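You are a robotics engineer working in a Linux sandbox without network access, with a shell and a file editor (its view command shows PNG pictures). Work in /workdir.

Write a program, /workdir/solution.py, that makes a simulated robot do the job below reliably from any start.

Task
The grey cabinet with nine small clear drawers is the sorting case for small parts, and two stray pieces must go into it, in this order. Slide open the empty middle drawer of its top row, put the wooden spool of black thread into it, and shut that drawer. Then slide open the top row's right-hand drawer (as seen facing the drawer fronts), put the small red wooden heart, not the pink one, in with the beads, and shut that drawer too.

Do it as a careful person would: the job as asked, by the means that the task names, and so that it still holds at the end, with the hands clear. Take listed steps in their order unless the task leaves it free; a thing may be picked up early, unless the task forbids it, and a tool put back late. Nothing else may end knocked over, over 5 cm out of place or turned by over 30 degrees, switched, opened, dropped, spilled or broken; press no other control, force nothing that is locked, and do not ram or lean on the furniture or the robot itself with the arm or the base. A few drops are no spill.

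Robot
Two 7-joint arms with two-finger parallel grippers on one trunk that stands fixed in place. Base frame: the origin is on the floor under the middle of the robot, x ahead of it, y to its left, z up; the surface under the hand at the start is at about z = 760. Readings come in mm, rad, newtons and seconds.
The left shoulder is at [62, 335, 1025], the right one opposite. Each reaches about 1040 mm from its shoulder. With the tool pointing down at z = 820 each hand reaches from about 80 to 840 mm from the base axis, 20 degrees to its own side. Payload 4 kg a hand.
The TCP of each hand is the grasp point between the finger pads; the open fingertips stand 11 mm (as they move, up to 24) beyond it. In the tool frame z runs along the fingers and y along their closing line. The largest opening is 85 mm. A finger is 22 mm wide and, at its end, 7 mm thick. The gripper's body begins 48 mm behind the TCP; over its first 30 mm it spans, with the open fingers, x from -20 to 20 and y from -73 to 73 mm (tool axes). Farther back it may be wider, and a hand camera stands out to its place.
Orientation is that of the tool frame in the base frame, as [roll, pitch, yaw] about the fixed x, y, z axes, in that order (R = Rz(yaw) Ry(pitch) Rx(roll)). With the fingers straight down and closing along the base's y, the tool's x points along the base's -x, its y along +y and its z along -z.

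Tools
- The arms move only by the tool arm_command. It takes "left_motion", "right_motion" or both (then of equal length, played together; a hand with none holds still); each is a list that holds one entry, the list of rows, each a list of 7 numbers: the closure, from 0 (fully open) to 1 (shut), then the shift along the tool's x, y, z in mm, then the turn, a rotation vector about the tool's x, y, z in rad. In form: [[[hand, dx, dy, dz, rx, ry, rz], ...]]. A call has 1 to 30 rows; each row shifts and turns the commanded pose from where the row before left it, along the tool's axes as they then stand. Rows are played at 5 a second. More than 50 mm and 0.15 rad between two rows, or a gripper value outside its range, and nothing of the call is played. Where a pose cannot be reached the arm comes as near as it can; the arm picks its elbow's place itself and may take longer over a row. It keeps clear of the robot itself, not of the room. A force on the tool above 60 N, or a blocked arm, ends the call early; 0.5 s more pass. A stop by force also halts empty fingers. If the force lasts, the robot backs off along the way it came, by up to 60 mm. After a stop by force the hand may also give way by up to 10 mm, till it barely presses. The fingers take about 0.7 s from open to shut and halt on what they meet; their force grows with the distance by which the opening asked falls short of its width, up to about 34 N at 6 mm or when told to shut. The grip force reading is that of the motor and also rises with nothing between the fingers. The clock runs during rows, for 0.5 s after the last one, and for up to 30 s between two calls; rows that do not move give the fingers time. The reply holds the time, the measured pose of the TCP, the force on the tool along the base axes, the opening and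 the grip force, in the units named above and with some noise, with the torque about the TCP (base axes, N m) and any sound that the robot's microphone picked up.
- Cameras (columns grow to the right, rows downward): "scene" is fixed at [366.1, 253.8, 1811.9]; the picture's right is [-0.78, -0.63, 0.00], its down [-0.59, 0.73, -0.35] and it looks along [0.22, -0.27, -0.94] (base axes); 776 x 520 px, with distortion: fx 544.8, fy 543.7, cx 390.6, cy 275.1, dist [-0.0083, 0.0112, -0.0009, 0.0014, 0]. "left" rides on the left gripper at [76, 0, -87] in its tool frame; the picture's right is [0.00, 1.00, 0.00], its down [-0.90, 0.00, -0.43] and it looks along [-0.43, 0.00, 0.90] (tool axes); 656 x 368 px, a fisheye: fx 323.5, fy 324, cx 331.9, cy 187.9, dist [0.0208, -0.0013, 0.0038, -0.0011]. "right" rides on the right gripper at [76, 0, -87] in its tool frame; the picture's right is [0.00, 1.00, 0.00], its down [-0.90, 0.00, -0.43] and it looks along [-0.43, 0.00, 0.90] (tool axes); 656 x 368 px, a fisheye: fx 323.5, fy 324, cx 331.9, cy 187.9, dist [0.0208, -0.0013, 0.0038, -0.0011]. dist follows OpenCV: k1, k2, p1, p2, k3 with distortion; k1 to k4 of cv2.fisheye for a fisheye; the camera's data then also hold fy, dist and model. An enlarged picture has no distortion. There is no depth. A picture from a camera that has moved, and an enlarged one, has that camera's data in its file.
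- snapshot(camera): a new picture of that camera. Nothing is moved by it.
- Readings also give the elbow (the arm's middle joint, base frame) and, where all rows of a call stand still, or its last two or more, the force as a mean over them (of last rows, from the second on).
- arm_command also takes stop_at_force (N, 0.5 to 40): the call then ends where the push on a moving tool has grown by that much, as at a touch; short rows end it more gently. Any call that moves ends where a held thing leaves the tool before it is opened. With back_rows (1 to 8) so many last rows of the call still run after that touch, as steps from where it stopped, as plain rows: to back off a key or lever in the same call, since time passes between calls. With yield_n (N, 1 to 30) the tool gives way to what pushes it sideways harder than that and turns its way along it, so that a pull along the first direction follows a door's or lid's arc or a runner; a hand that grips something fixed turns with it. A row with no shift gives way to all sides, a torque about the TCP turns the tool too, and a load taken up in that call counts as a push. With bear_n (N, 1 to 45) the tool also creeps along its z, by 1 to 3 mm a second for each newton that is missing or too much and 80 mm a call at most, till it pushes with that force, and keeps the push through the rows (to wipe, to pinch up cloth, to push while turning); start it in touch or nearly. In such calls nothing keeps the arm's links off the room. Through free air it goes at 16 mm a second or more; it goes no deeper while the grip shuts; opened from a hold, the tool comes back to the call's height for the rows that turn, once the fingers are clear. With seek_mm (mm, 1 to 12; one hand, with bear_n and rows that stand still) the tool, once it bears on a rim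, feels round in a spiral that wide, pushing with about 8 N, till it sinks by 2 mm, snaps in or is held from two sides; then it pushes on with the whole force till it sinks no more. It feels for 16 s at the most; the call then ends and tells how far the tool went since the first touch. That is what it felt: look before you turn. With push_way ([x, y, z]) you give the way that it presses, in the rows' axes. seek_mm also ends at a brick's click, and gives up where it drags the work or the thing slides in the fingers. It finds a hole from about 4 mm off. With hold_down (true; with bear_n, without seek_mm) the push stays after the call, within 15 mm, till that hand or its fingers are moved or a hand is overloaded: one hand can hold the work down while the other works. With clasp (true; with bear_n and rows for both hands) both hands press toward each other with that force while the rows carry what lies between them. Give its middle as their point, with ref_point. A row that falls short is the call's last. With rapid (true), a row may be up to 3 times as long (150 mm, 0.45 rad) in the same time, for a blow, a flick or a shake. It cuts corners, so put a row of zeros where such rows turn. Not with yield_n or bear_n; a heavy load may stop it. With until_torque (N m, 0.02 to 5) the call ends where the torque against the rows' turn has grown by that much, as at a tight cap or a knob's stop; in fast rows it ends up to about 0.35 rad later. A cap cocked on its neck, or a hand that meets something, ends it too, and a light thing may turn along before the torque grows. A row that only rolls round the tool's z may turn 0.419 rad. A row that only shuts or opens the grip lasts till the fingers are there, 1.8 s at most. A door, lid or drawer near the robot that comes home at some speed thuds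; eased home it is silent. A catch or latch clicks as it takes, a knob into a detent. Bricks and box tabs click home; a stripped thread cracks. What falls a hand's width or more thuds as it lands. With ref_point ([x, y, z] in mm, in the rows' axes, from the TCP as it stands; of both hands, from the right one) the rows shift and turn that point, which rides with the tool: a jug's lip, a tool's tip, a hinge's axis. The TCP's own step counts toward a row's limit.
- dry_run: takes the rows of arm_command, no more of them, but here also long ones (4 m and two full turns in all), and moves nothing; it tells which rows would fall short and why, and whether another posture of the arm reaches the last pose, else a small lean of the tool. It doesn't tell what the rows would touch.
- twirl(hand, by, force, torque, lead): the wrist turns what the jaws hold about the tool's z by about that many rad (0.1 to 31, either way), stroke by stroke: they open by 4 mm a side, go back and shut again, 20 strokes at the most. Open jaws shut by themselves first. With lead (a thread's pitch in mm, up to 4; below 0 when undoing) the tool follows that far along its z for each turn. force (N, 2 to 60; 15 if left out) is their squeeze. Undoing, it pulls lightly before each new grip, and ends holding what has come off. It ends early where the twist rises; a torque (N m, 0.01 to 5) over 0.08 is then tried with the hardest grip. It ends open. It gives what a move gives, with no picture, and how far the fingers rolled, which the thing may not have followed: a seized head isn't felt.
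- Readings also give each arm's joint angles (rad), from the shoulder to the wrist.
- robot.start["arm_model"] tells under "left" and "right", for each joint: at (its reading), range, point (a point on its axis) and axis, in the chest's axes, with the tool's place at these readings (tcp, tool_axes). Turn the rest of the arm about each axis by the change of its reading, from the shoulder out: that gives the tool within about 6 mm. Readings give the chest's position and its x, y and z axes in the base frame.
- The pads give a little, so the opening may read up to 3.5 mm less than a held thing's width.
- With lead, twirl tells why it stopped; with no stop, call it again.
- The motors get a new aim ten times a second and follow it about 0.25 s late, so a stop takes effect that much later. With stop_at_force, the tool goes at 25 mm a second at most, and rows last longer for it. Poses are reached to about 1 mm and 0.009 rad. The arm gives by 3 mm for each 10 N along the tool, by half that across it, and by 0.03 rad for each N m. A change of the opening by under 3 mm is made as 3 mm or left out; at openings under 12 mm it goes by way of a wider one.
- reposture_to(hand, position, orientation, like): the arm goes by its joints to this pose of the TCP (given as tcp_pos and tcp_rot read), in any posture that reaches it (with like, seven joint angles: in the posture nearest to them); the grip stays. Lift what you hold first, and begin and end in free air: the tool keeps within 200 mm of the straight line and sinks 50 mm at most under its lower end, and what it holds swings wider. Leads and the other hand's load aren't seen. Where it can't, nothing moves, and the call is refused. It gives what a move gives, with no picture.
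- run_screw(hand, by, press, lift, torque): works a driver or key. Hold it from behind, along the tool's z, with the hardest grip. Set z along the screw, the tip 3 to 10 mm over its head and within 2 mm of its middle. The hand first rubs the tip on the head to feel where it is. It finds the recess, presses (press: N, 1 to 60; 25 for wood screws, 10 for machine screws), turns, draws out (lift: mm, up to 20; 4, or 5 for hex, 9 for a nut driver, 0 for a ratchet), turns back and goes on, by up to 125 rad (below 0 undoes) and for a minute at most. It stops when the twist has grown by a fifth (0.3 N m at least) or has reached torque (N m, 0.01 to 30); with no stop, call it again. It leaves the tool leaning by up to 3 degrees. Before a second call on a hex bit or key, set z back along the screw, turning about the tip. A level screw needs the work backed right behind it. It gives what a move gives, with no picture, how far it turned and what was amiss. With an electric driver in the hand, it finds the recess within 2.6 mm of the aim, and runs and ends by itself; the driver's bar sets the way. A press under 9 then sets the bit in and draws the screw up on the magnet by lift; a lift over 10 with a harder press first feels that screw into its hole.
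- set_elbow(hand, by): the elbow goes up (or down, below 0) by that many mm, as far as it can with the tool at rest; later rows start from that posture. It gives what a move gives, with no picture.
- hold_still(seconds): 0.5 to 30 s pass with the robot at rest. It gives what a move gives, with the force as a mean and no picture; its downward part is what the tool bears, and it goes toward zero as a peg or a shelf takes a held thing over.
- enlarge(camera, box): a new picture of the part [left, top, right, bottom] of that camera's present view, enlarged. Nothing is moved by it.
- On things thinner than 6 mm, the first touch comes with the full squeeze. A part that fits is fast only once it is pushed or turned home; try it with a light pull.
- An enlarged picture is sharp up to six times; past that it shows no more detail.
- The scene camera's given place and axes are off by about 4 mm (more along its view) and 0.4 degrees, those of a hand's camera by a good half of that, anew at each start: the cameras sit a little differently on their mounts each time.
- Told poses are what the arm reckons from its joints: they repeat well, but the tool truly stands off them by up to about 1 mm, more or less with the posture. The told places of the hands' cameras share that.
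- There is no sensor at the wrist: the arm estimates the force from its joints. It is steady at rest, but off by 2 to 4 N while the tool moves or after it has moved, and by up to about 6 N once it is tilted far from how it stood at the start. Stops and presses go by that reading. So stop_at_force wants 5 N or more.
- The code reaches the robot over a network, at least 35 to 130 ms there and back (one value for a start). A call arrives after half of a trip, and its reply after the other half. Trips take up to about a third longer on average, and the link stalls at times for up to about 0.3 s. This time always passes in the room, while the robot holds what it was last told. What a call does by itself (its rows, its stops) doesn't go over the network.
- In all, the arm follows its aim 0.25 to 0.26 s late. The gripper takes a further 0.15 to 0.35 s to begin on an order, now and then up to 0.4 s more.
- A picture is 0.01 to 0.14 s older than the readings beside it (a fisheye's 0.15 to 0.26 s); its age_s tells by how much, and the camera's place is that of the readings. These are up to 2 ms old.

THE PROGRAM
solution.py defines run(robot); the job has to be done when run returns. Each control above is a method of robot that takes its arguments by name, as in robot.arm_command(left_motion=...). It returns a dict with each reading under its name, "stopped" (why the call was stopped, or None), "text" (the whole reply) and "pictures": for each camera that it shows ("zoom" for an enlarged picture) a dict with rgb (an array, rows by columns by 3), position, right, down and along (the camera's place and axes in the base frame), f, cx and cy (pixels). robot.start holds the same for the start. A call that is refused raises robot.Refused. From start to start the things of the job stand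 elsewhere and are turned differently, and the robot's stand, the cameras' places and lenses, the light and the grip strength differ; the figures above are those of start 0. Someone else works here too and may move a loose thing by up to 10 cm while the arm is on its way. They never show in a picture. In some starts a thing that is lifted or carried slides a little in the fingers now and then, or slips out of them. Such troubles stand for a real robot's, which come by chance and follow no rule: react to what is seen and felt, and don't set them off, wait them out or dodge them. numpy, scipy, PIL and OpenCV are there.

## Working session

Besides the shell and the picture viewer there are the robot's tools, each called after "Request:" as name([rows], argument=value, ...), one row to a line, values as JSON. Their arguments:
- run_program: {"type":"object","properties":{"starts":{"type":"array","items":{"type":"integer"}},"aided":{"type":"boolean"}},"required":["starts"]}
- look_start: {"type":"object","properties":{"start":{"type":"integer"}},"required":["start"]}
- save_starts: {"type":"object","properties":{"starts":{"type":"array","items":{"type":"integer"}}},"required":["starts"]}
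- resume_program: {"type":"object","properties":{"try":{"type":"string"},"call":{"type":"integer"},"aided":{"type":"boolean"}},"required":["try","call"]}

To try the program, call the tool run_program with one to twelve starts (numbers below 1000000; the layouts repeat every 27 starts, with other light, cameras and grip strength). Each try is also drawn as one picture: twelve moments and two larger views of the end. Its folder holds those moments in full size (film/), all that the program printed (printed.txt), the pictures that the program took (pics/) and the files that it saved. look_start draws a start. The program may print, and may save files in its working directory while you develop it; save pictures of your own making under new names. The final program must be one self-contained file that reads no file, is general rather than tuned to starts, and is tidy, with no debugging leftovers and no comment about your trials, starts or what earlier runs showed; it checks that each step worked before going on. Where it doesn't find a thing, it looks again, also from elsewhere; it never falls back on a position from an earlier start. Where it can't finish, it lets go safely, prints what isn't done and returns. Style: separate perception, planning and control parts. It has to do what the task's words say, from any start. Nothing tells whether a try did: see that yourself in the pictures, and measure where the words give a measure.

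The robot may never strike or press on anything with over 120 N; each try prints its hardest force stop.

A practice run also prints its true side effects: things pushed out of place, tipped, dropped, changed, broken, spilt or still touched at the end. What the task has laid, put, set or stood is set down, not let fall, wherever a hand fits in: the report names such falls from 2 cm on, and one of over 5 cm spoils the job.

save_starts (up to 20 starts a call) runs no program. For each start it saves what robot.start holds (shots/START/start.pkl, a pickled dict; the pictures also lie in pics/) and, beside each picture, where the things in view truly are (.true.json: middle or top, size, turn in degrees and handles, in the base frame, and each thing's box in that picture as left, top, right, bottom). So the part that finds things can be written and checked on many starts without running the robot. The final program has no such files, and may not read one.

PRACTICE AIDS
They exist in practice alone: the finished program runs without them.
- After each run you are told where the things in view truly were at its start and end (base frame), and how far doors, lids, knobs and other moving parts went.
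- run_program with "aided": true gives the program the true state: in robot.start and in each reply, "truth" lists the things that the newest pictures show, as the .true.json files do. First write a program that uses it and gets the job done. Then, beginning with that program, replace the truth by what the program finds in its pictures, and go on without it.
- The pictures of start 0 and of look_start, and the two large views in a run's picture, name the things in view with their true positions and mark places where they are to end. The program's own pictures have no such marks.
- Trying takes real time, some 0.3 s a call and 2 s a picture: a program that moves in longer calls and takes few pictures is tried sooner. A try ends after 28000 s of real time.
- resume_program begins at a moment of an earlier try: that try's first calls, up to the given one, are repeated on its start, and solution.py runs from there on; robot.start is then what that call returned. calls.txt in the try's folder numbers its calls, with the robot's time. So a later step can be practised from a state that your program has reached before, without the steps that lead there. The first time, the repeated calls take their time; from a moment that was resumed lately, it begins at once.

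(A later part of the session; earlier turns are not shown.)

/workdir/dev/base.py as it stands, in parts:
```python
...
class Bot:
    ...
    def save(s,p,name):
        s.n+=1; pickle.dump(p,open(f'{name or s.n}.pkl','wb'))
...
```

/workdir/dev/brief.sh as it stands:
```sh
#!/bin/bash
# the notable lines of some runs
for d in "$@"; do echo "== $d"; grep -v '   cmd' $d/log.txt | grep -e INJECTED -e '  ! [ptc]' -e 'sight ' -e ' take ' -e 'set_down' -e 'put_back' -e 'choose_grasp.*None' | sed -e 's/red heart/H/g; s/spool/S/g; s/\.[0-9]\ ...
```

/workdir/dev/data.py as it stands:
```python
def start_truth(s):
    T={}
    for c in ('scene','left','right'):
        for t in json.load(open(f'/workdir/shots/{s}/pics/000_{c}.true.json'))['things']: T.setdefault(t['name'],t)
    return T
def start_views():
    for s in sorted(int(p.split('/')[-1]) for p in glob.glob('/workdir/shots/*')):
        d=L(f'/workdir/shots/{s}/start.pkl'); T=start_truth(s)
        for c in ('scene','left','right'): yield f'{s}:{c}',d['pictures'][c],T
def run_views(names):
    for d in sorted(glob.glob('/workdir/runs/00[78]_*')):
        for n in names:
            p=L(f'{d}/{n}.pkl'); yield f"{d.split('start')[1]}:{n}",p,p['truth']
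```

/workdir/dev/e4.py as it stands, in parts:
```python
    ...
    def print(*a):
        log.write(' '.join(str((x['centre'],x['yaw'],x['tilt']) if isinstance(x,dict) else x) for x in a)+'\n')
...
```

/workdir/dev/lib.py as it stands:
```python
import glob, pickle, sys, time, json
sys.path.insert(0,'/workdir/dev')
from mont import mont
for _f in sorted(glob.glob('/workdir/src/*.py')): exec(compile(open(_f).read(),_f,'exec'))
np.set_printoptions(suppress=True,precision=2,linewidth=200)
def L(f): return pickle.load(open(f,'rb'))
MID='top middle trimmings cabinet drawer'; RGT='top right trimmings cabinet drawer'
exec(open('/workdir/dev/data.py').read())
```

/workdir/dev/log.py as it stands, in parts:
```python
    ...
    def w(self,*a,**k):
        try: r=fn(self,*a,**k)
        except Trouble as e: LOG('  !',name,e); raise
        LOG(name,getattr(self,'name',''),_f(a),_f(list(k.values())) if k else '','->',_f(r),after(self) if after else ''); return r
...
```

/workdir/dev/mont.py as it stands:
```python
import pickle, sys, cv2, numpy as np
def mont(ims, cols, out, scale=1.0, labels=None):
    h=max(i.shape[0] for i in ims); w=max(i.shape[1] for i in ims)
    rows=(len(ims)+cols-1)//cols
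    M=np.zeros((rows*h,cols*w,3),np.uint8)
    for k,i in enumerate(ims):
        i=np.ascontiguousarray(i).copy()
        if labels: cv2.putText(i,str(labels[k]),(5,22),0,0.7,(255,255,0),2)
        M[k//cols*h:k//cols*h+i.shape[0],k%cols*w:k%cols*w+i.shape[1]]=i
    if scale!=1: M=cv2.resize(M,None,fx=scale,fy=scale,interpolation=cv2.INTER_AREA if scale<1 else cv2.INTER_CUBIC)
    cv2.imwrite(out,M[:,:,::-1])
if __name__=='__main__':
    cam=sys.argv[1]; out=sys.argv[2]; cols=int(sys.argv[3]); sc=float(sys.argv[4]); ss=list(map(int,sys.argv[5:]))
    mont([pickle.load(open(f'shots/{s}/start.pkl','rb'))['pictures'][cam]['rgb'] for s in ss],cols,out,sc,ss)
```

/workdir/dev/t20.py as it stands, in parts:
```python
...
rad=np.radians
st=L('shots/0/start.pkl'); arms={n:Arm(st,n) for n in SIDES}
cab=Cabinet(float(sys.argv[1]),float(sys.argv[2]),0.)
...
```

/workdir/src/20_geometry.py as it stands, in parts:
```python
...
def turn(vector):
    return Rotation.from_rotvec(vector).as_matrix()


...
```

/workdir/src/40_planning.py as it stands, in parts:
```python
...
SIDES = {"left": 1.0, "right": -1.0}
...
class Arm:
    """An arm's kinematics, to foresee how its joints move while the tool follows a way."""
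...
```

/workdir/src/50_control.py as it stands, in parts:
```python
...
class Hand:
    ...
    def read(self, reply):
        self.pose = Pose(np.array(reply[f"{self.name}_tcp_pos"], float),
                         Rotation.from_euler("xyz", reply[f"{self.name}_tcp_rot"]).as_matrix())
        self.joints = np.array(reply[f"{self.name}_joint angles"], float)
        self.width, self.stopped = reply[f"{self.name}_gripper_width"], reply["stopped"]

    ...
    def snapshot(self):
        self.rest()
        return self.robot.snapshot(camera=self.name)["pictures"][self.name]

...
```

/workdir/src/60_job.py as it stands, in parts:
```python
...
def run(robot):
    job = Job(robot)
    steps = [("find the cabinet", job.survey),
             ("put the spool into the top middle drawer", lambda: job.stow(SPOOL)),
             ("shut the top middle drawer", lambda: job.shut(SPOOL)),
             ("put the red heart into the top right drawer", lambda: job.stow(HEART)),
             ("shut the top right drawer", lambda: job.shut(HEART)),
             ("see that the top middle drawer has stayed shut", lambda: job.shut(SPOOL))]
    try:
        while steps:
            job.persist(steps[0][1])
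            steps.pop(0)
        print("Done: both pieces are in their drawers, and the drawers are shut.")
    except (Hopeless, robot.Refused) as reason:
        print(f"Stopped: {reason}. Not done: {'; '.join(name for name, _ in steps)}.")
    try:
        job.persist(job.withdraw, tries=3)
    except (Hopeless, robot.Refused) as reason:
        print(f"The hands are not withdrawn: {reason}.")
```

```bash
cd /workdir; awk '$1>175' runs/017_start130/log.txt | sed -e 's/red heart/H/g' | cut -c1-200 | grep -v -e 'look_at ' -e hints | head -90
```

```text
 175.2     cmd left 2 [707.0, 19.5, 944.9] F [-1.7, -0.3, -4.2] w 85.2 [0.658, 0.73, -0.031, 1.653, 1.773, 0.593, -2.21]
 175.2 grip left [85.0]  -> None at [707.0, 19.5, 944.9] w85.2
 176.9     cmd left 5 [678.9, 19.7, 949.8] F [-0.6, 0.3, -4.4] w 85.2 [0.689, 0.689, -0.045, 1.726, 1.782, 0.641, -2.257]
 176.9 pull_tab left [P([597.1, 18.3, 945.0] t58 h0) [112.6, 0.6, 0.0]]  -> [110.0, 1.3, -0.1] at [678.9, 19.7, 949.8] w85.2
 178.5     cmd left 5 [596.7, 18.8, 985.3] F [-0.2, 0.7, -4.1] w 85.2 [0.782, 0.532, -0.096, 1.897, 1.689, 0.749, -2.258]
 179.7 look_at_drawer  [left 0]  -> pic12 C(728.9 19.3 0.26 {0: -0.3})
 183.5     cmd left 14 [517.1, 399.3, 980.1] F [-0.9, -0.8, -1.3] w 85.2 [-0.846, 0.49, -0.99, 1.698, 0.482, 1.026, -0.279]
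 186.2     cmd right 8 [550.7, -254.7, 937.7] F [2.4, -2.0, 0.6] w 85.2 [0.96, 0.428, 0.614, 2.065, 0.843, 0.428, -1.698]
 187.3 sight  [H pic13]  -> S(H [618.4, -295.8, 762.5] m0.89) 
 187.3 choose_grasp  [S(H [618.4, -295.8, 762.5] m0.89) C(728.9 19.3 0.26 {0: -0.3, -1: 113.0})]  -> G(right P([618.4, -295.8, 783.8] t0 h24) w32.0 c2.2) 
 187.3 choose_grasp  [S(H [618.4, -295.8, 762.5] m0.89) C(728.9 19.3 0.26 {0: -0.3, -1: 0.0})]  -> G(right P([618.4, -295.8, 783.8] t0 h24) w32.0 c2.2) 
 190.2     cmd right 7 [597.5, -97.6, 985.1] F [0.2, -2.1, -0.8] w 85.2 [1.583, 0.932, 1.487, 2.115, 1.101, -0.405, -1.948]
 191.3 look_at_drawer  [right -1]  -> pic14 C(728.7 17.1 0.02 {0: -0.3, -1: -0.4})
 193.0     cmd right 5 [677.7, -99.5, 949.4] F [1.4, -0.9, 1.8] w 85.2 [1.351, 1.065, 1.382, 1.939, 1.023, -0.478, -1.955]
 195.4     cmd right 9 [706.9, -99.4, 945.4] F [1.3, -2.6, 2.9] w 85.2 [1.281, 1.086, 1.353, 1.855, 1.051, -0.475, -1.995]
 195.4 feel right [P([707.4, -99.0, 945.0] t58 h0) 5.0]  -> True at [706.9, -99.4, 945.4] w85.2
 197.4     cmd right 2 [706.8, -98.1, 945.5] F [0.4, -0.3, 2.7] w 67.2 [1.279, 1.086, 1.353, 1.857, 1.044, -0.482, -1.988]
 197.4 grip right [0.0]  -> None at [706.8, -98.1, 945.5] w67.2
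 201.6     cmd right 18 [602.8, -99.2, 945.7] F [0.7, -2.8, 0.9] w 67.2 [1.541, 1.079, 1.48, 2.143, 0.949, -0.522, -1.909]
 203.0     cmd right 4 [594.4, -99.7, 945.6] F [0.1, -1.4, 0.3] w 67.2 [1.56, 1.075, 1.485, 2.164, 0.942, -0.518, -1.901]
 204.4     cmd right 2 [594.0, -99.5, 944.5] F [0.0, -1.5, 0.1] w 85.2 [1.56, 1.077, 1.485, 2.164, 0.939, -0.518, -1.901]
 204.4 grip right [85.0]  -> None at [594.0, -99.5, 944.5] w85.2
 205.9     cmd right 5 [564.3, -100.1, 950.4] F [0.1, 0.1, 1.5] w 85.2 [1.644, 1.044, 1.51, 2.231, 0.934, -0.49, -1.876]
 205.9 pull_tab right [P([707.4, -99.0, 945.0] t58 h0) [-113.4, -0.0, -0.0]]  -> [-113.0, -0.7, 0.6] at [564.3, -100.1, 950.4] w85.2
 211.1     cmd right 5 [484.0, -99.5, 985.5] F [-1.2, -0.8, 0.4] w 85.2 [1.892, 0.625, 1.351, 2.354, -0.482, -0.175, -0.34]
 212.2 look_at_drawer  [right -1]  -> pic15 C(726.9 15.2 0.16 {0: -0.3, -1: 110.0})
 215.4     cmd right 11 [618.2, -297.4, 854.3] F [0.5, -1.0, 0.6] w 85.2 [0.195, 0.771, 0.251, 1.36, -0.199, 1.038, 0.513]
 216.5 sight  [H pic16]  -> S(H [619.7, -295.8, 762.5] m0.91) 
 216.5 choose_grasp  [S(H [619.7, -295.8, 762.5] m0.91) C(726.9 15.2 0.16 {0: -0.3, -1: 110.0}) G(right P([618.4, -295.8, 783.8] t0 h24) w32.0 c2.2)]  -> G(right P([619.7, -295.8, 783.8] t0 h24) w32.0
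 218.9     cmd right 8 [620.3, -296.1, 818.1] F [1.2, -0.4, 0.6] w 52.4 [0.19, 0.824, 0.239, 1.386, -0.208, 0.96, 0.517]
 221.1     cmd right 8 [619.4, -295.8, 788.7] F [1.8, -3.5, 1.8] w 52.4 [0.185, 0.866, 0.227, 1.408, -0.216, 0.895, 0.524]
 221.1 feel right [P([619.7, -295.8, 789.8] t0 h24) 5.0]  -> True at [619.4, -295.8, 788.7] w52.4
 224.1   STOP right stopped in row 12 (right hand): the force on the tool changed by as much as was asked; the commanded pose now lies on the row's line, as far along as the tool got [] [620.1, -296.2
 224.1     cmd right 16 [620.1, -296.2, 780.1] F [-1.4, -1.3, 3.1] w 52.4 [0.183, 0.88, 0.222, 1.41, -0.218, 0.878, 0.525]
 224.1 feel right [P([619.7, -295.8, 773.8] t0 h24) 1.0] [5.0] -> False at [620.1, -296.2, 780.1] w52.4
 225.0     cmd right 2 [619.9, -294.9, 783.8] F [-0.2, -2.2, 1.0] w 52.4 [0.187, 0.874, 0.225, 1.41, -0.218, 0.885, 0.515]
 225.0 find_table right [G(right P([619.7, -295.8, 783.8] t0 h24) w32.0 c2.2)]  -> True at [619.9, -294.9, 783.8] w52.4
 226.7     cmd right 2 [619.3, -295.8, 783.6] F [-0.2, -2.3, 1.6] w 32.0 [0.18, 0.871, 0.22, 1.415, -0.222, 0.88, 0.522]
 226.7 grip right [0.0]  -> None at [619.3, -295.8, 783.6] w32.0
 228.7     cmd right 7 [620.0, -295.4, 839.2] F [-0.1, -1.4, 0.4] w 32.0 [0.185, 0.792, 0.23, 1.372, -0.197, 1.0, 0.501]
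 228.7 take right [G(right P([619.7, -295.8, 783.8] t0 h24) w32.0 c2.2)]  -> True at [620.0, -295.4, 839.2] w32.0
 231.6     cmd right 6 [588.0, -260.5, 839.3] F [0.7, -1.9, 1.8] w 30.4 [0.326, 0.744, 0.337, 1.497, -0.278, 0.946, 0.091]
 234.9   STOP right stopped in row 14 (right hand): the held thing left the tool; the commanded pose is now the measured one ['heard: thud'] [607.9, -229.7, 1017.0] F [0.2, -2.1, 2.5] w 0.0
 234.9     cmd right 22 [607.9, -229.7, 1017.0] F [0.2, -2.1, 2.5] w 0.0 [0.379, 0.606, 0.382, 1.136, -0.218, 1.405, -0.028]
 234.9   ! put the H slipped out of the right hand
 236.9     cmd right 2 [608.0, -229.4, 1016.9] F [0.4, -2.1, 2.2] w 84.8 [0.377, 0.606, 0.38, 1.138, -0.218, 1.403, -0.028]
 236.9 grip right [85.0]  -> None at [608.0, -229.4, 1016.9] w84.8
 239.9     cmd right 12 [569.1, -297.5, 945.6] F [0.8, 0.7, 1.2] w 84.8 [-0.674, 0.555, -0.501, 1.803, -0.632, 0.745, 1.761]
 241.0 sight  [H pic17]  -> S(H [713.9, -63.5, 762.5] m0.92) 
 241.0 choose_grasp  [S(H [713.9, -63.5, 762.5] m0.92) C(726.9 15.2 0.16 {0: -0.3, -1: 113.0})]  -> None 
 241.0 choose_grasp  [S(H [713.9, -63.5, 762.5] m0.92) C(726.9 15.2 0.16 {0: -0.3, -1: 0.0})]  -> None 
 244.4     cmd right 11 [612.8, -101.3, 1029.9] F [3.0, -1.6, 2.7] w 84.8 [1.295, 0.508, 1.075, 1.747, -0.361, 0.483, -0.175]
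 245.5 sight  [H pic18]  -> None 
 248.7     cmd right 12 [519.4, -399.9, 979.4] F [2.2, -1.9, -0.5] w 84.8 [0.454, 0.394, 0.876, 1.74, -0.431, 1.012, 0.562]
 253.4 reposture right [P([520.0, -400.0, 980.0] t10 h0) [-0.6, 0.4, -0.6, 1.7, 0.3, 1.0, -0.1]]  -> None at [520.2, -399.8, 980.2] w84.8
 259.7     cmd left 14 [541.8, 15.0, 1013.1] F [-1.5, -0.7, -3.7] w 85.2 [0.372, 0.471, -0.67, 1.719, 1.143, 0.932, -1.618]
 263.3     cmd left 9 [519.2, 236.6, 1012.4] F [-0.8, -0.6, -2.9] w 85.2 [0.148, 0.264, -0.536, 1.969, 1.035, 0.935, -1.826]
 267.0     cmd left 8 [519.5, 399.2, 978.7] F [-1.2, -1.0, -1.6] w 85.2 [-0.874, 0.525, -1.058, 1.696, 0.541, 1.042, -0.326]
 268.9 reposture left [P([520.0, 400.0, 980.0] t10 h0) [-0.6, 0.4, -0.6, 1.7, 0.3, 1.0, -0.1]]  -> None at [520.3, 399.7, 980.4] w85.2
 271.5     cmd right 8 [523.6, -206.5, 1012.1] F [1.7, -0.7, -0.5] w 84.8 [0.674, 0.265, 0.028, 1.923, 0.885, 0.864, -1.74]
 275.5     cmd right 8 [519.8, -400.6, 980.1] F [1.8, -1.0, 1.0] w 84.8 [-0.649, 0.389, -0.653, 1.702, 0.271, 0.96, -0.086]
 278.8     cmd left 11 [396.9, 159.8, 1012.5] F [-0.1, -2.0, -2.2] w 85.2 [0.984, 0.367, 0.03, 1.766, 0.625, 1.386, -2.243]
 283.4     cmd left 11 [520.0, 400.2, 979.9] F [-2.1, 0.1, -1.8] w 85.2 [-0.634, 0.389, -0.635, 1.698, 0.265, 0.963, -0.079]
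 286.8     cmd right 11 [398.4, -130.9, 1012.5] F [0.8, -2.6, -0.6] w 84.8 [1.03, 0.417, 0.047, 1.688, 0.602, 1.422, -2.238]
 291.3     cmd right 11 [519.8, -400.0, 979.6] F [1.1, -0.3, 2.0] w 84.8 [-0.627, 0.38, -0.621, 1.707, 0.255, 0.951, -0.07]
 295.3     cmd left 16 [362.3, -35.3, 1011.7] F [-1.5, -0.8, -2.0] w 85.2 [1.072, 0.536, -0.354, 1.532, 0.833, 1.466, -2.18]
 300.4     cmd left 16 [688.8, 316.4, 1013.2] F [-1.1, -0.3, -3.1] w 85.2 [-0.298, 0.442, -0.471, 1.707, 0.654, 0.4, -0.592]
 303.8     cmd left 8 [519.5, 399.8, 979.9] F [-0.8, -0.1, -1.7] w 85.2 [-0.698, 0.408, -0.737, 1.703, 0.325, 0.967, -0.134]
 305.9     cmd right 8 [690.3, -284.2, 1011.4] F [-0.5, -2.4, 2.1] w 84.8 [-0.126, 0.429, -0.326, 1.702, 0.599, 0.391, -0.611]
 309.5     cmd right 8 [519.7, -399.8, 981.0] F [0.6, -2.0, 1.6] w 84.8 [-0.616, 0.38, -0.611, 1.7, 0.248, 0.962, -0.07]
```

```bash
cd /workdir; grep -n -B14 -A12 'blocked' runs/017_start130/log.txt | cut -c1-190 | head -60; grep -v '   cmd' runs/017_start124/log.txt | awk '$1>150 && $1<191' | sed -e 's/red heart/H/g' | cut -c1-200
```

```text
30-  78.8     cmd left 18 [542.0, 318.9, 855.5] F [0.5, 0.0, -2.0] w 27.2 [-0.363, 0.541, -0.538, 2.021, 0.808, 0.403, -0.778]
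31-  83.3     cmd right 15 [600.2, 18.8, 985.7] F [0.8, -2.3, 2.8] w 85.2 [1.463, 0.714, 0.88, 1.826, 1.152, 0.243, -1.988]
32-  84.3 look_at_drawer  [right 0]  -> pic7 C(731.4 18.3 -0.18 {0: -0.1})
33-  86.2     cmd right 5 [679.6, 18.0, 950.2] F [-0.5, -1.1, 0.9] w 85.2 [1.262, 0.859, 0.829, 1.663, 1.124, 0.143, -1.96]
34-  88.5     cmd right 9 [708.9, 18.1, 945.3] F [1.3, -0.8, 0.0] w 85.2 [1.168, 0.878, 0.759, 1.583, 1.105, 0.161, -1.904]
35-  88.5 feel right [P([709.9, 18.4, 945.0] t58 h-0) 5.0]  -> True at [708.9, 18.1, 945.3] w85.2
36-  90.6     cmd right 2 [708.7, 19.2, 945.5] F [-1.0, 0.2, 1.6] w 67.2 [1.175, 0.881, 0.773, 1.587, 1.11, 0.143, -1.911]
37-  90.6 grip right [0.0]  -> None at [708.7, 19.2, 945.5] w67.2
38-  94.8     cmd right 18 [604.4, 18.2, 945.6] F [2.0, -3.3, 1.8] w 67.2 [1.534, 0.895, 1.059, 1.857, 1.052, 0.045, -2.025]
39-  96.2     cmd right 4 [596.3, 18.3, 945.4] F [1.0, -1.5, 5.6] w 67.2 [1.56, 0.897, 1.077, 1.876, 1.045, 0.044, -2.028]
40-  98.7     cmd right 2 [595.8, 19.0, 945.7] F [0.3, -3.5, 2.1] w 85.2 [1.559, 0.894, 1.07, 1.874, 1.045, 0.049, -2.025]
41-  98.7 grip right [85.0]  -> None at [595.8, 19.0, 945.7] w85.2
42- 100.3     cmd right 5 [565.9, 18.8, 950.6] F [-0.9, -1.0, 1.2] w 85.2 [1.646, 0.871, 1.101, 1.932, 1.026, 0.07, -2.025]
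43- 100.3 pull_tab right [P([709.9, 18.4, 945.0] t58 h-0) [-113.1, 0.3, -0.0]]  -> [-113.6, -0.1, 0.4] at [565.9, 18.8, 950.6] w85.2
44: 102.1   STOP right stopped in row 4 (right hand): the arm was blocked (forearm on the robot's body); the commanded pose is now the measured one [] [530.2, 11.6, 966.7] F [0.7, -4.0, 3.2]
45- 102.1     cmd right 5 [530.2, 11.6, 966.7] F [0.7, -4.0, 3.2] w 85.2 [1.698, 0.747, 1.016, 1.993, 1.234, 0.234, -2.201]
46: 102.1   ! look_at_drawer the right arm did not get through: stopped in row 4 (right hand): the arm was blocked (forearm on the robot's body); the commanded pose is now the measured one
47- 105.9     cmd right 14 [519.3, -400.7, 980.1] F [0.5, -1.1, 3.1] w 85.2 [-0.452, 0.344, -0.368, 1.707, 0.12, 0.944, 0.052]
48- 107.0     cmd left 3 [541.4, 318.8, 853.9] F [-1.5, 0.1, -2.6] w 27.2 [-0.36, 0.541, -0.532, 2.025, 0.812, 0.398, -0.782]
49- 109.6     cmd left 10 [541.1, 318.8, 815.5] F [-0.2, 0.6, -1.6] w 27.2 [-0.234, 0.597, -0.36, 2.061, 0.923, 0.264, -0.904]
50- 109.6 feel left [P([541.4, 318.8, 815.5] t20 h-0) 5.0]  -> True at [541.1, 318.8, 815.5] w27.2
51- 112.4     cmd left 11 [541.5, 319.5, 801.0] F [-1.2, 0.9, 0.3] w 27.2 [-0.168, 0.618, -0.269, 2.075, 0.969, 0.199, -0.956]
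52- 112.4 feel left [P([541.4, 318.8, 799.5] t20 h-0) 1.5] [5.0] -> True at [541.5, 319.5, 801.0] w27.2
53- 113.6     cmd left 2 [541.6, 318.4, 799.0] F [-0.7, -0.3, -1.1] w 33.5 [-0.155, 0.621, -0.255, 2.075, 0.972, 0.192, -0.965]
54- 113.6 grip left [34.2]  -> None at [541.6, 318.4, 799.0] w33.5
55- 115.6     cmd left 7 [541.3, 319.0, 853.8] F [-1.5, 0.5, -2.2] w 33.5 [-0.344, 0.536, -0.511, 2.026, 0.798, 0.387, -0.771]
56- 115.6 set_down left [P([541.4, 318.8, 799.5] t20 h-0)] [inf] -> True at [541.3, 319.0, 853.8] w33.5
57- 115.6 put_back  [left]  -> None 
58- 117.4     cmd left 2 [541.5, 319.1, 854.0] F [-1.5, 0.4, -2.3] w 85.2 [-0.346, 0.536, -0.511, 2.026, 0.798, 0.387, -0.771]
 150.4 sight  [H pic13]  -> S(H [675.2, -209.1, 762.5] m0.94) 
 150.4 choose_grasp  [S(H [675.2, -209.1, 762.5] m0.94) C(780.8 16.6 0.41 {0: 0.0}) G(right P([675.3, -209.8, 783.8] t0 h-127) w32.0 c4.5)]  -> G(right P([675.2, -209.1, 783.8] t0 h-127) w32.0 c4.5) 
 155.7 feel right [P([675.2, -209.1, 789.8] t0 h-127) 5.0]  -> True at [675.2, -209.3, 789.5] w52.5
 158.7   STOP right stopped in row 12 (right hand): the force on the tool changed by as much as was asked; the commanded pose now lies on the row's line, as far along as the tool got [] [675.1, -209.5
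 158.7 feel right [P([675.2, -209.1, 773.8] t0 h-127) 1.0] [5.0] -> False at [675.1, -209.5, 781.1] w52.5
 159.7 find_table right [G(right P([675.2, -209.1, 783.8] t0 h-127) w32.0 c4.5)]  -> True at [675.1, -208.5, 784.5] w52.5
 161.5 grip right [0.0]  -> None at [675.7, -208.8, 784.5] w0.0
 163.2 grip right [52.0]  -> None at [675.4, -208.9, 784.7] w52.5
 165.2 take right [G(right P([675.2, -209.1, 783.8] t0 h-127) w32.0 c4.5)]  -> False at [675.7, -209.6, 838.8] w52.5
 166.8 grip right [85.0]  -> None at [675.6, -209.3, 838.7] w85.3
 172.5 look_at  [[675.2, -209.1, 762.5] 300.0]  -> pic14 
 172.5 sight  [H pic14]  -> S(H [759.5, -206.8, 762.5] m0.93) 
 172.5 choose_grasp  [S(H [759.5, -206.8, 762.5] m0.93) C(780.8 16.6 0.41 {0: 0.0, -1: 113.0})]  -> G(right P([755.7, -212.3, 785.3] t42 h55) w32.0 c18.1) 
 172.5 choose_grasp  [S(H [759.5, -206.8, 762.5] m0.93) C(780.8 16.6 0.41 {0: 0.0, -1: 0.0})]  -> G(right P([755.7, -212.3, 785.3] t42 h55) w32.0 c17.0) 
 175.7 look_at_drawer  [right -1]  -> pic15 C(779.6 17.3 0.40 {0: 0.0, -1: 0.0})
 179.9 feel right [P([758.7, -98.8, 945.0] t58 h0) 5.0]  -> True at [759.7, -99.1, 945.5] w85.3
 181.8 grip right [0.0]  -> None at [759.1, -98.5, 945.5] w67.1
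 189.0 grip right [85.0]  -> None at [646.9, -99.4, 945.4] w85.3
 190.6 pull_tab right [P([758.7, -98.8, 945.0] t58 h0) [-113.0, -0.8, -0.0]]  -> [-111.8, -0.6, 0.4] at [616.6, -99.7, 951.3] w85.3
```

```bash
cd /workdir; dev/brief.sh runs/017_start131 runs/017_start132; grep -n -B8 -A3 'take.*False' runs/017_start131/log.txt runs/017_start132/log.txt | cut -c18-200; cat dev/crop.py
```

```text
== runs/017_start131
  52.3 sight  [S pic5]  -> S(S [625, 55, 781] m0.88) 
  56.9 sight  [S pic6]  -> S(S [625, 55, 781] m0.91) 
  68.5 take left [G(left P([622, 55, 799] t30 h0) w27.4 c0.5)]  -> False at [623, 56, 855] w47.1
  72.9 sight  [S pic7]  -> S(S [722, 41, 781] m0.85) 
  72.9 choose_grasp  [S(S [722, 41, 781] m0.85) C(780.8 19.8 -0.13 {0: 113.0})]  -> None 
  76.9 sight  [S pic8]  -> S(S [721, 41, 781] m0.90) 
  86.6 take left [G(left P([716, 41, 799] t35 h0) w27.4 c2.8)]  -> True at [676, 41, 856] w27.6
 134.7 set_down left [P([724, 20, 954] t35 h-0)] [25] -> True at [724, 20, 1028] w35.1
 137.5 sight  [S pic11]  -> S(S [729, 21, 934] m0.93) 
 167.9 sight  [H pic14]  -> S(H [619, -196, 762] m0.91) 
 172.2 sight  [H pic15]  -> S(H [621, -196, 762] m0.93) 
 184.2 take right [G(right P([621, -196, 783] t0 h24) w32.0 c3.5)]  -> True at [621, -197, 838] w31.9
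 233.5 set_down right [P([740, -98, 948] t20 h0)] [25] -> True at [740, -100, 1021] w35.9
 236.1 sight  [H pic18]  -> S(H [750, -98, 915] m0.92) 
== runs/017_start132
  49.9 sight  [S pic5]  -> S(S [521, 138, 781] m0.76) 
  75.3 sight  [S pic8]  -> S(S [521, 138, 781] m0.88) 
  86.7 take left [G(left P([518, 137, 799] t30 h15) w27.4 c0.7)]  -> False at [518, 136, 853] w47.9
  91.3 sight  [S pic9]  -> S(S [514, 214, 781] m0.71) 
  95.2 sight  [S pic10]  -> S(S [514, 214, 781] m0.90) 
 104.6 take left [G(left P([511, 212, 799] t30 h30) w27.4 c0.8)]  -> True at [511, 211, 855] w27.1
 123.1 set_down left [P([725, 20, 953] t30 h-0)] [25] -> True at [725, 20, 1027] w34.0
 126.0 sight  [S pic11]  -> S(S [728, 21, 934] m0.85) 
 155.9 sight  [H pic14]  -> S(H [658, -201, 762] m0.94) 
 161.1 sight  [H pic15]  -> S(H [658, -202, 762] m0.94) 
 174.6 take right [G(right P([658, -202, 783] t0 h-86) w32.0 c4.2)]  -> True at [658, -202, 838] w32.0
 226.6 set_down right [P([737, -95, 948] t20 h-0)] [25] -> True at [737, -95, 1024] w36.3
 229.5 sight  [H pic18]  -> S(H [748, -94, 915] m0.91) 
/log.txt-22-  60.6     cmd left 8 [605.0, 56.0, 829.7] F [1.3, 0.1, -0.6] w 47.1 [0.333, 0.777, -0.44, 1.724, 1.288, 0.613, -1.672]
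/log.txt-23-  63.1     cmd left 10 [622.2, 55.3, 799.1] F [-0.5, 0.4, -0.5] w 47.1 [0.346, 0.848, -0.396, 1.686, 1.346, 0.572, -1.71]
/log.txt-24-  63.1 feel left [P([622.7, 55.7, 799.5] t30 h0) 5.0]  -> True at [622.2, 55.3, 799.1] w47.1
/log.txt-25-  64.9     cmd left 2 [622.6, 55.4, 799.2] F [-0.4, 0.9, -1.7] w 0.0 [0.346, 0.848, -0.394, 1.686, 1.346, 0.572, -1.71]
/log.txt-26-  64.9 grip left [0.0]  -> None at [622.6, 55.4, 799.2] w0.0
/log.txt-27-  66.4     cmd left 2 [622.5, 55.4, 799.2] F [-0.3, 0.9, -1.4] w 47.1 [0.346, 0.848, -0.394, 1.686, 1.346, 0.572, -1.71]
/log.txt-28-  66.4 grip left [47.4]  -> None at [622.5, 55.4, 799.2] w47.1
/log.txt-29-  68.5     cmd left 7 [623.2, 56.7, 855.0] F [0.5, 0.6, -2.7] w 47.1 [0.281, 0.768, -0.503, 1.653, 1.206, 0.668, -1.536]
/log.txt:30:  68.5 take left [G(left P([622.7, 55.7, 799.5] t30 h0) w27.4 c0.5)]  -> False at [623.2, 56.7, 855.0] w47.1
/log.txt-31-  69.9     cmd left 2 [622.2, 56.3, 854.3] F [0.8, 0.8, -2.1] w 85.1 [0.283, 0.768, -0.499, 1.658, 1.21, 0.667, -1.541]
/log.txt-32-  69.9 grip left [85.0]  -> None at [622.2, 56.3, 854.3] w85.1
/log.txt-33-  71.9     cmd left 6 [547.8, 56.0, 956.4] F [0.3, 2.2, -3.0] w 85.1 [0.408, 0.466, -0.476, 1.901, 1.283, 0.71, -1.773]

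/log.txt-37-  78.7     cmd left 8 [501.4, 132.4, 829.6] F [-1.6, -0.2, 1.2] w 47.2 [0.785, 0.581, 0.141, 2.082, 1.15, 0.374, -2.004]
/log.txt-38-  81.3     cmd left 10 [519.1, 137.3, 798.8] F [-1.9, 1.4, -0.5] w 47.2 [0.815, 0.675, 0.241, 2.065, 1.267, 0.272, -2.122]
/log.txt-39-  81.3 feel left [P([518.3, 137.2, 799.5] t30 h15) 5.0]  -> True at [519.1, 137.3, 798.8] w47.2
/log.txt-40-  82.9     cmd left 2 [519.0, 137.4, 798.8] F [-1.8, 1.3, -0.8] w 0.0 [0.815, 0.675, 0.241, 2.065, 1.267, 0.271, -2.124]
/log.txt-41-  82.9 grip left [0.0]  -> None at [519.0, 137.4, 798.8] w0.0
/log.txt-42-  84.7     cmd left 2 [519.0, 137.3, 798.8] F [-1.9, 1.3, -0.6] w 47.9 [0.815, 0.675, 0.241, 2.065, 1.267, 0.271, -2.124]
/log.txt-43-  84.7 grip left [47.4]  -> None at [519.0, 137.3, 798.8] w47.9
/log.txt-44-  86.7     cmd left 7 [518.7, 136.9, 853.9] F [-1.7, 0.9, 0.8] w 47.9 [0.689, 0.539, 0.063, 2.028, 1.037, 0.436, -1.829]
/log.txt:45:  86.7 take left [G(left P([518.3, 137.2, 799.5] t30 h15) w27.4 c0.7)]  -> False at [518.7, 136.9, 853.9] w47.9
/log.txt-46-  88.3     cmd left 2 [518.7, 136.8, 853.8] F [-1.7, 0.9, 0.7] w 85.1 [0.691, 0.539, 0.063, 2.028, 1.037, 0.436, -1.829]
/log.txt-47-  88.3 grip left [85.0]  -> None at [518.7, 136.8, 853.8] w85.1
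/log.txt-48-  90.2     cmd left 6 [453.4, 99.5, 955.8] F [-1.6, -0.9, 0.0] w 85.1 [1.014, 0.414, 0.051, 1.918, 0.869, 0.96, -2.065]
exec(open('/workdir/dev/lib.py').read())
from PIL import Image
def crop(run,n,pt,half=45,S=320):
    d=L(f'/workdir/runs/{run}/p{n}.pkl'); P=Picture(d); u,v=P.project(np.array(pt,float))
    r=half*P.focal[0]/np.linalg.norm(P.pose.p-pt)
    return np.array(Image.fromarray(d['rgb']).crop((int(u-r),int(v-r),int(u+r),int(v+r))).resize((S,S),Image.BICUBIC))
def sheet(ims,cols=5,name='view/crop.png'):
    S=ims[0].shape[0]; rows=(len(ims)+cols-1)//cols; W=np.zeros((rows*S,cols*S,3),np.uint8)
    for i,m in enumerate(ims): W[i//cols*S:(i//cols+1)*S,i%cols*S:(i%cols+1)*S]=m
    Image.fromarray(W).save('/workdir/'+name)
```

```bash
cd /workdir; grep -c blocked runs/*/log.txt | grep -v ':0'; grep -n -B6 'held thing left' runs/013_start54/log.txt runs/013_start58/log.txt | cut -c12-170; cat > dev/t21.py <<'E'
exec(open('/workdir/dev/lib.py').read())
import ast
st=L('shots/0/start.pkl'); arms={n:Arm(st,n) for n in SIDES}
def pts(a,j):
    R,p,out=np.eye(3),np.zeros(3),[]
    for axis,point,step in zip(a.axes,a.points,turn(a.axes*(j-a.zero)[:,None])):
        out.append(R@point+p); R,p=R@step,R@(point-step@point)+p
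    return np.array(out)
rows=[]
for f in sorted(glob.glob('runs/01[3-9]*/log.txt')):
    for l in open(f):
        if '   cmd ' in l:
            h=l.split()[2]; j=np.array(ast.literal_eval(l[l.rindex('['):])); P=pts(arms[h],j)
            seg=P[3]+np.linspace(0,1,11)[:,None]*(P[5]-P[3]); d=np.hypot(seg[:,0],seg[:,1]); i=d.argmin()
            rows.append((d.min(),f[5:-8],l.split()[0],h,P[3].round(),P[5].round(),j))
rows.sort(key=lambda r:r[0])
for r in rows[:25]: print(*r)
print([r for r in rows if r[1]=='017_start130' and r[2]=='102.1'])
E
python3 dev/t21.py; ls runs/017_start130/film
```

```text
runs/017_start130/log.txt:2
art54/log.txt-108- 185.1     cmd left 5 [562.8, -42.5, 949.8] F [2.6, -1.9, -1.5] w 85.2 [1.339, 0.675, 0.518, 1.859, 1.475, 0.494, -2.318]
art54/log.txt-109- 185.1 pull_tab left [P([705.9, -44.0, 945.0] t58 h-0) [-112.9, 1.0, -0.0]]  -> [-112.6, 1.3, -0.2] at [562.8, -42.5, 949.8] w85.2
art54/log.txt-110- 186.7     cmd left 5 [483.1, -41.7, 986.0] F [2.7, -1.6, 0.4] w 85.2 [1.487, 0.529, 0.461, 1.957, 1.346, 0.67, -2.239]
art54/log.txt-111- 187.8 look_at_drawer  [left -1]  -> pic15 C(727.3 72.8 -0.65 {0: -0.1, -1: 110.5})
art54/log.txt-112- 193.1     cmd left 15 [519.8, 400.5, 980.7] F [0.8, -3.1, -0.8] w 85.2 [-0.394, 0.337, -0.297, 1.703, 0.096, 0.948, 0.07]
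art54/log.txt-113- 194.8 reposture left [P([520.0, 400.0, 980.0] t10 h0) [-0.6, 0.4, -0.6, 1.7, 0.3, 1.0, -0.1]]  -> None at [519.8, 400.1, 979.9] w85.2
art54/log.txt:114: 196.7   STOP right stopped in row 7 (right hand): the held thing left the tool; the commanded pose is now the measured one ['heard: thud'] [

art58/log.txt-90- 162.4     cmd right 2 [586.0, -125.7, 783.6] F [-0.4, 1.4, 1.8] w 52.3 [0.187, 0.911, -0.346, 1.377, 0.351, 0.916, 0.361]
art58/log.txt-91- 162.4 find_table right [G(right P([586.1, -125.8, 783.8] t0 h56) w32.0 c3.7)]  -> True at [586.0, -125.7, 783.6] w52.3
art58/log.txt-92- 164.1     cmd right 2 [586.1, -125.7, 783.6] F [-0.4, 1.4, 2.0] w 31.9 [0.187, 0.911, -0.346, 1.377, 0.351, 0.916, 0.361]
art58/log.txt-93- 164.1 grip right [0.0]  -> None at [586.1, -125.7, 783.6] w31.9
art58/log.txt-94- 166.3     cmd right 8 [586.5, -125.8, 854.6] F [0.1, 3.3, -2.1] w 31.9 [0.175, 0.815, -0.374, 1.319, 0.312, 1.066, 0.391]
art58/log.txt-95- 166.3 take right [G(right P([586.1, -125.8, 783.8] t0 h56) w32.0 c3.7)]  -> True at [586.5, -125.8, 854.6] w31.9
art58/log.txt:96: 170.0   STOP right stopped in row 15 (right hand): the held thing left the tool; the commanded pose is now the measured one [] [590.3, -404.1
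44.73446242628767 017_start130 100.3 right [  44.   -5. 1292.] [ 303.   19. 1114.] [ 1.65  0.87  1.1   1.93  1.03  0.07 -2.02]
50.144728188585034 016_start64 247.4 right [  41.   29. 1244.] [ 300.  -96. 1116.] [ 1.66  1.01  1.48  2.23  0.9  -0.43 -1.84]
52.039524425420566 017_start130 102.1 right [  32.  -41. 1330.] [ 267.   16. 1129.] [ 1.7   0.75  1.02  1.99  1.23  0.23 -2.2 ]
57.90180545842824 017_start130 205.9 right [  45.   37. 1231.] [ 303. -101. 1115.] [ 1.64  1.04  1.51  2.23  0.93 -0.49 -1.88]
60.813445733640734 015_start62 179.9 right [  37.  -48. 1337.] [ 270. -146. 1150.] [ 1.69  0.72  1.47  2.36  0.57 -0.35 -1.27]
61.63978507654625 017_start124 192.2 right [  31.  -53. 1341.] [ 276. -102. 1149.] [ 1.71  0.71  1.34  2.26  0.3  -0.2  -1.09]
65.6240472876893 013_start56 176.1 right [  28.  -59. 1346.] [ 271.  -99. 1150.] [ 1.73  0.69  1.33  2.26  0.18 -0.18 -0.97]
65.76440732815058 016_start67 111.7 left [  62.   21. 1311.] [ 348.   38. 1181.] [ 1.6   0.81  1.33  1.92 -0.33  0.58 -0.82]
66.15263435938161 016_start68 277.0 right [  28.  -60. 1346.] [ 273.  -57. 1149.] [ 1.72  0.69  1.21  2.16 -0.63 -0.1  -0.21]
66.35647768359091 016_start68 206.7 right [  27.  -61. 1347.] [ 272.  -53. 1150.] [ 1.73  0.69  1.2   2.15 -0.83 -0.1  -0.02]
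67.36035648809187 014_start74 109.8 left [  40.   54. 1342.] [ 274.  -32. 1151.] [ 1.67  0.7   0.98  1.91  1.02  0.29 -1.94]
68.19998547797431 017_start130 190.2 right [  67.   12. 1271.] [ 336.  -98. 1150.] [ 1.58  0.93  1.49  2.12  1.1  -0.41 -1.95]
68.38875972666581 013_start69 173.3 right [  30.  -61. 1348.] [ 272.  -96. 1150.] [ 1.72  0.68  1.3   2.25  0.03 -0.17 -0.83]
68.58970653320623 016_start64 230.4 right [  69.   -3. 1290.] [ 335.  -93. 1150.] [ 1.58  0.87  1.41  2.1   1.03 -0.32 -1.86]
71.57279161911053 013_start61 112.7 left [  43.   57. 1345.] [ 273.  -34. 1151.] [ 1.66  0.69  0.95  1.91  1.03  0.31 -1.96]
71.97490906975507 017_start120 70.9 left [  65.   31. 1321.] [ 322.  -28. 1150.] [ 1.58  0.78  1.04  1.84  0.73  0.17 -1.64]
72.47375407194637 017_start130 96.2 right [  72.    2. 1283.] [ 334.   18. 1109.] [ 1.56  0.9   1.08  1.88  1.04  0.04 -2.03]
72.73603442633467 017_start130 98.7 right [  73.    2. 1284.] [ 333.   19. 1109.] [ 1.56  0.89  1.07  1.87  1.04  0.05 -2.02]
73.5253483056692 014_start79 156.1 right [  65.  -34. 1325.] [ 320.  -90. 1149.] [ 1.59  0.76  1.3   2.14  0.61 -0.19 -1.42]
74.35292065665504 014_start79 199.7 right [  66.  -34. 1325.] [ 321.  -92. 1151.] [ 1.58  0.76  1.31  2.13  0.68 -0.2  -1.47]
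76.91076546586268 016_start70 271.8 right [  32.  -70. 1355.] [ 268.  -90. 1147.] [ 1.71  0.66  1.25  2.25 -0.35 -0.17 -0.46]
78.99759690685474 014_start93 73.8 left [  72.   33. 1323.] [ 324.  -29. 1147.] [ 1.56  0.77  1.    1.83  0.86  0.19 -1.76]
79.66209929409058 016_start64 245.9 right [  73.   33. 1239.] [ 330.  -95. 1111.] [ 1.57  1.02  1.43  2.16  0.88 -0.45 -1.83]
80.5968027332497 016_start64 243.8 right [  73.   33. 1238.] [ 330.  -96. 1110.] [ 1.56  1.03  1.43  2.16  0.88 -0.45 -1.82]
80.90653877980189 013_start66 70.8 left [  72.   37. 1327.] [ 323.  -31. 1150.] [ 1.56  0.76  0.99  1.83  0.85  0.21 -1.75]
[(np.float64(52.039524425420566), '017_start130', '102.1', 'right', array([  32.,  -41., 1330.]), array([ 267.,   16., 1129.]), array([ 1.7 ,  0.75,  1.02,  1.99,  1.23,  0.23, -2.2 ]))]
00_0s.png
01_25s.png
02_46s.png
03_69s.png
04_91s.png
05_110s.png
06_132s.png
07_156s.png
08_186s.png
09_237s.png
10_267s.png
11_310s.png
```

View /workdir/runs/017_start130/film.png

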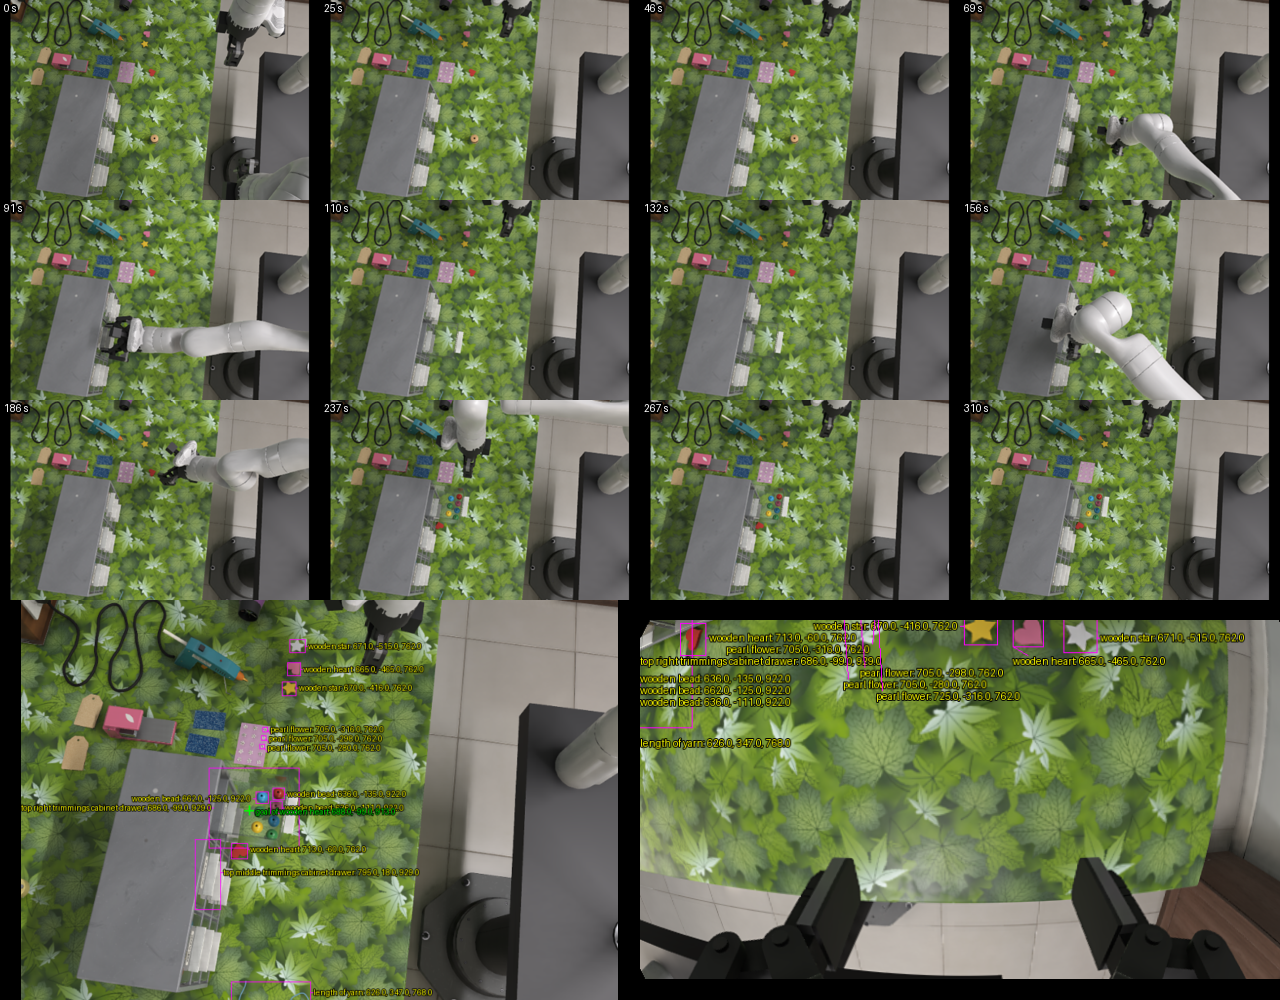

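```bash
cd /workdir; python3 - <<'E'
import glob,re
for f in sorted(glob.glob('runs/01[347]*/log.txt')):
    hand=None; out=[]
    for l in open(f):
        m=re.search(r' take (\w+) .*-> True .* w([\d.]+)',l)
        if m: hand=m.group(1); out.append('\n     '+hand[0]+':'+m.group(2)); continue
        if hand and f' cmd {hand} ' in l: out.append(re.search(r' w ([\d.]+)',l).group(1))
        if hand and (f' grip {hand}' in l or 'slipped' in l): hand=None
    print(f[5:-8],' '.join(out))
E
grep -n '' runs/017_start130/calls.txt | sed -n '108,120p' | cut -c1-150
```

```text
013_start54 
     l:27.2 27.2 27.2 27.2 34.0 
     r:28.8 28.8 0.0 
     r:32.0 32.0 32.0 32.0 36.4
013_start56 
     l:27.2 27.2 27.2 27.2 34.0 
     r:32.0 30.4 30.0 30.0 36.4
013_start58 
     l:27.1 27.1 27.1 27.1 34.1 
     r:31.9 0.0 85.2 
     r:31.9 31.9 31.9 31.9 34.3
013_start61 
     l:27.5 27.5 27.2 27.2 34.9 
     r:32.0 32.0 30.4 30.4 30.4 36.7
013_start66 
     l:27.3 27.3 27.3 27.3 27.3 34.0 
     r:32.1 32.1 32.1 32.1 36.5
013_start69 
     l:27.1 27.1 27.1 27.1 27.1 34.1 
     r:31.9 31.9 31.9 31.9 36.5
014_start71 
     l:27.4 27.4 27.4 27.4 34.9 
     r:32.0 32.0 32.0 32.0 32.0 36.4
014_start74 
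     l:27.6 27.6 27.6 27.6 34.8 
     r:32.0 32.0 32.0 32.0 32.0 36.4
014_start79 
     l:27.6 27.6 27.6 27.6 34.8 
     r:31.9 31.9 31.9 31.9 36.5
014_start93 
     l:27.1 27.1 27.1 27.1 34.0 
     r:32.0 32.0 32.0 32.0 36.3
017_start118 
     l:27.6 27.6 27.6 27.6 27.6 34.8 
     r:32.0 32.0 32.0 32.0 32.0 36.4
017_start120 
     l:27.1 27.1 27.1 27.1 27.1 34.0 
     r:31.9 31.9 31.9 31.9 31.9 36.4
017_start124 
     l:27.6 27.6 27.6 27.6 27.6 34.8
017_start127 
     l:27.3 27.3 27.3 27.3 27.3 27.3 34.6 
     r:31.8 31.8 31.8 31.8 31.8 36.4
017_start130 
     l:27.2 27.2 27.2 27.2 27.2 33.5 
     l:27.2 27.2 27.2 27.2 27.2 34.0 
     r:32.0 30.4 0.0
017_start131 
     l:27.6 27.6 27.6 27.6 27.6 27.6 35.1 
     r:31.9 31.9 31.9 31.9 31.9 31.9 35.9
017_start132 
     l:27.1 27.1 27.1 27.1 27.1 34.0 
     r:32.0 32.0 32.0 32.0 32.0 32.0 36.3
108:108 234.9 s arm_command
109:109 236.9 s arm_command
110:110 239.9 s arm_command
111:111 241.0 s hold_still
112:112 241.0 s snapshot
113:113 244.4 s arm_command
114:114 245.5 s hold_still
115:115 245.6 s snapshot
116:116 248.7 s arm_command
117:117 253.4 s reposture_to
118:118 253.5 s snapshot
119:119 254.6 s hold_still
120:120 254.7 s snapshot
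```

```bash
cd /workdir; sed -n '100,109p' runs/017_start130/calls.txt; cat > solution.py <<'E'
import pickle, numpy as np
from PIL import Image
def run(robot):
    s=robot.start
    print({k:v for k,v in s.items() if 'right' in k and k!='pictures'})
    print(s.get('truth'))
    r=robot.snapshot(camera='right'); Image.fromarray(r['pictures']['right']['rgb']).save('a.png')
    print([t for t in r.get('truth',[]) if 'heart' in str(t)])
    r=robot.enlarge(camera='right',box=[240,130,420,290]); Image.fromarray(r['pictures']['zoom']['rgb']).save('b.png')
E
```

```text
100 218.9 s arm_command
101 221.1 s arm_command
102 224.1 s arm_command
103 225.0 s arm_command
104 226.7 s arm_command
105 228.7 s arm_command
106 229.8 s hold_still
107 231.6 s arm_command
108 234.9 s arm_command
109 236.9 s arm_command
```

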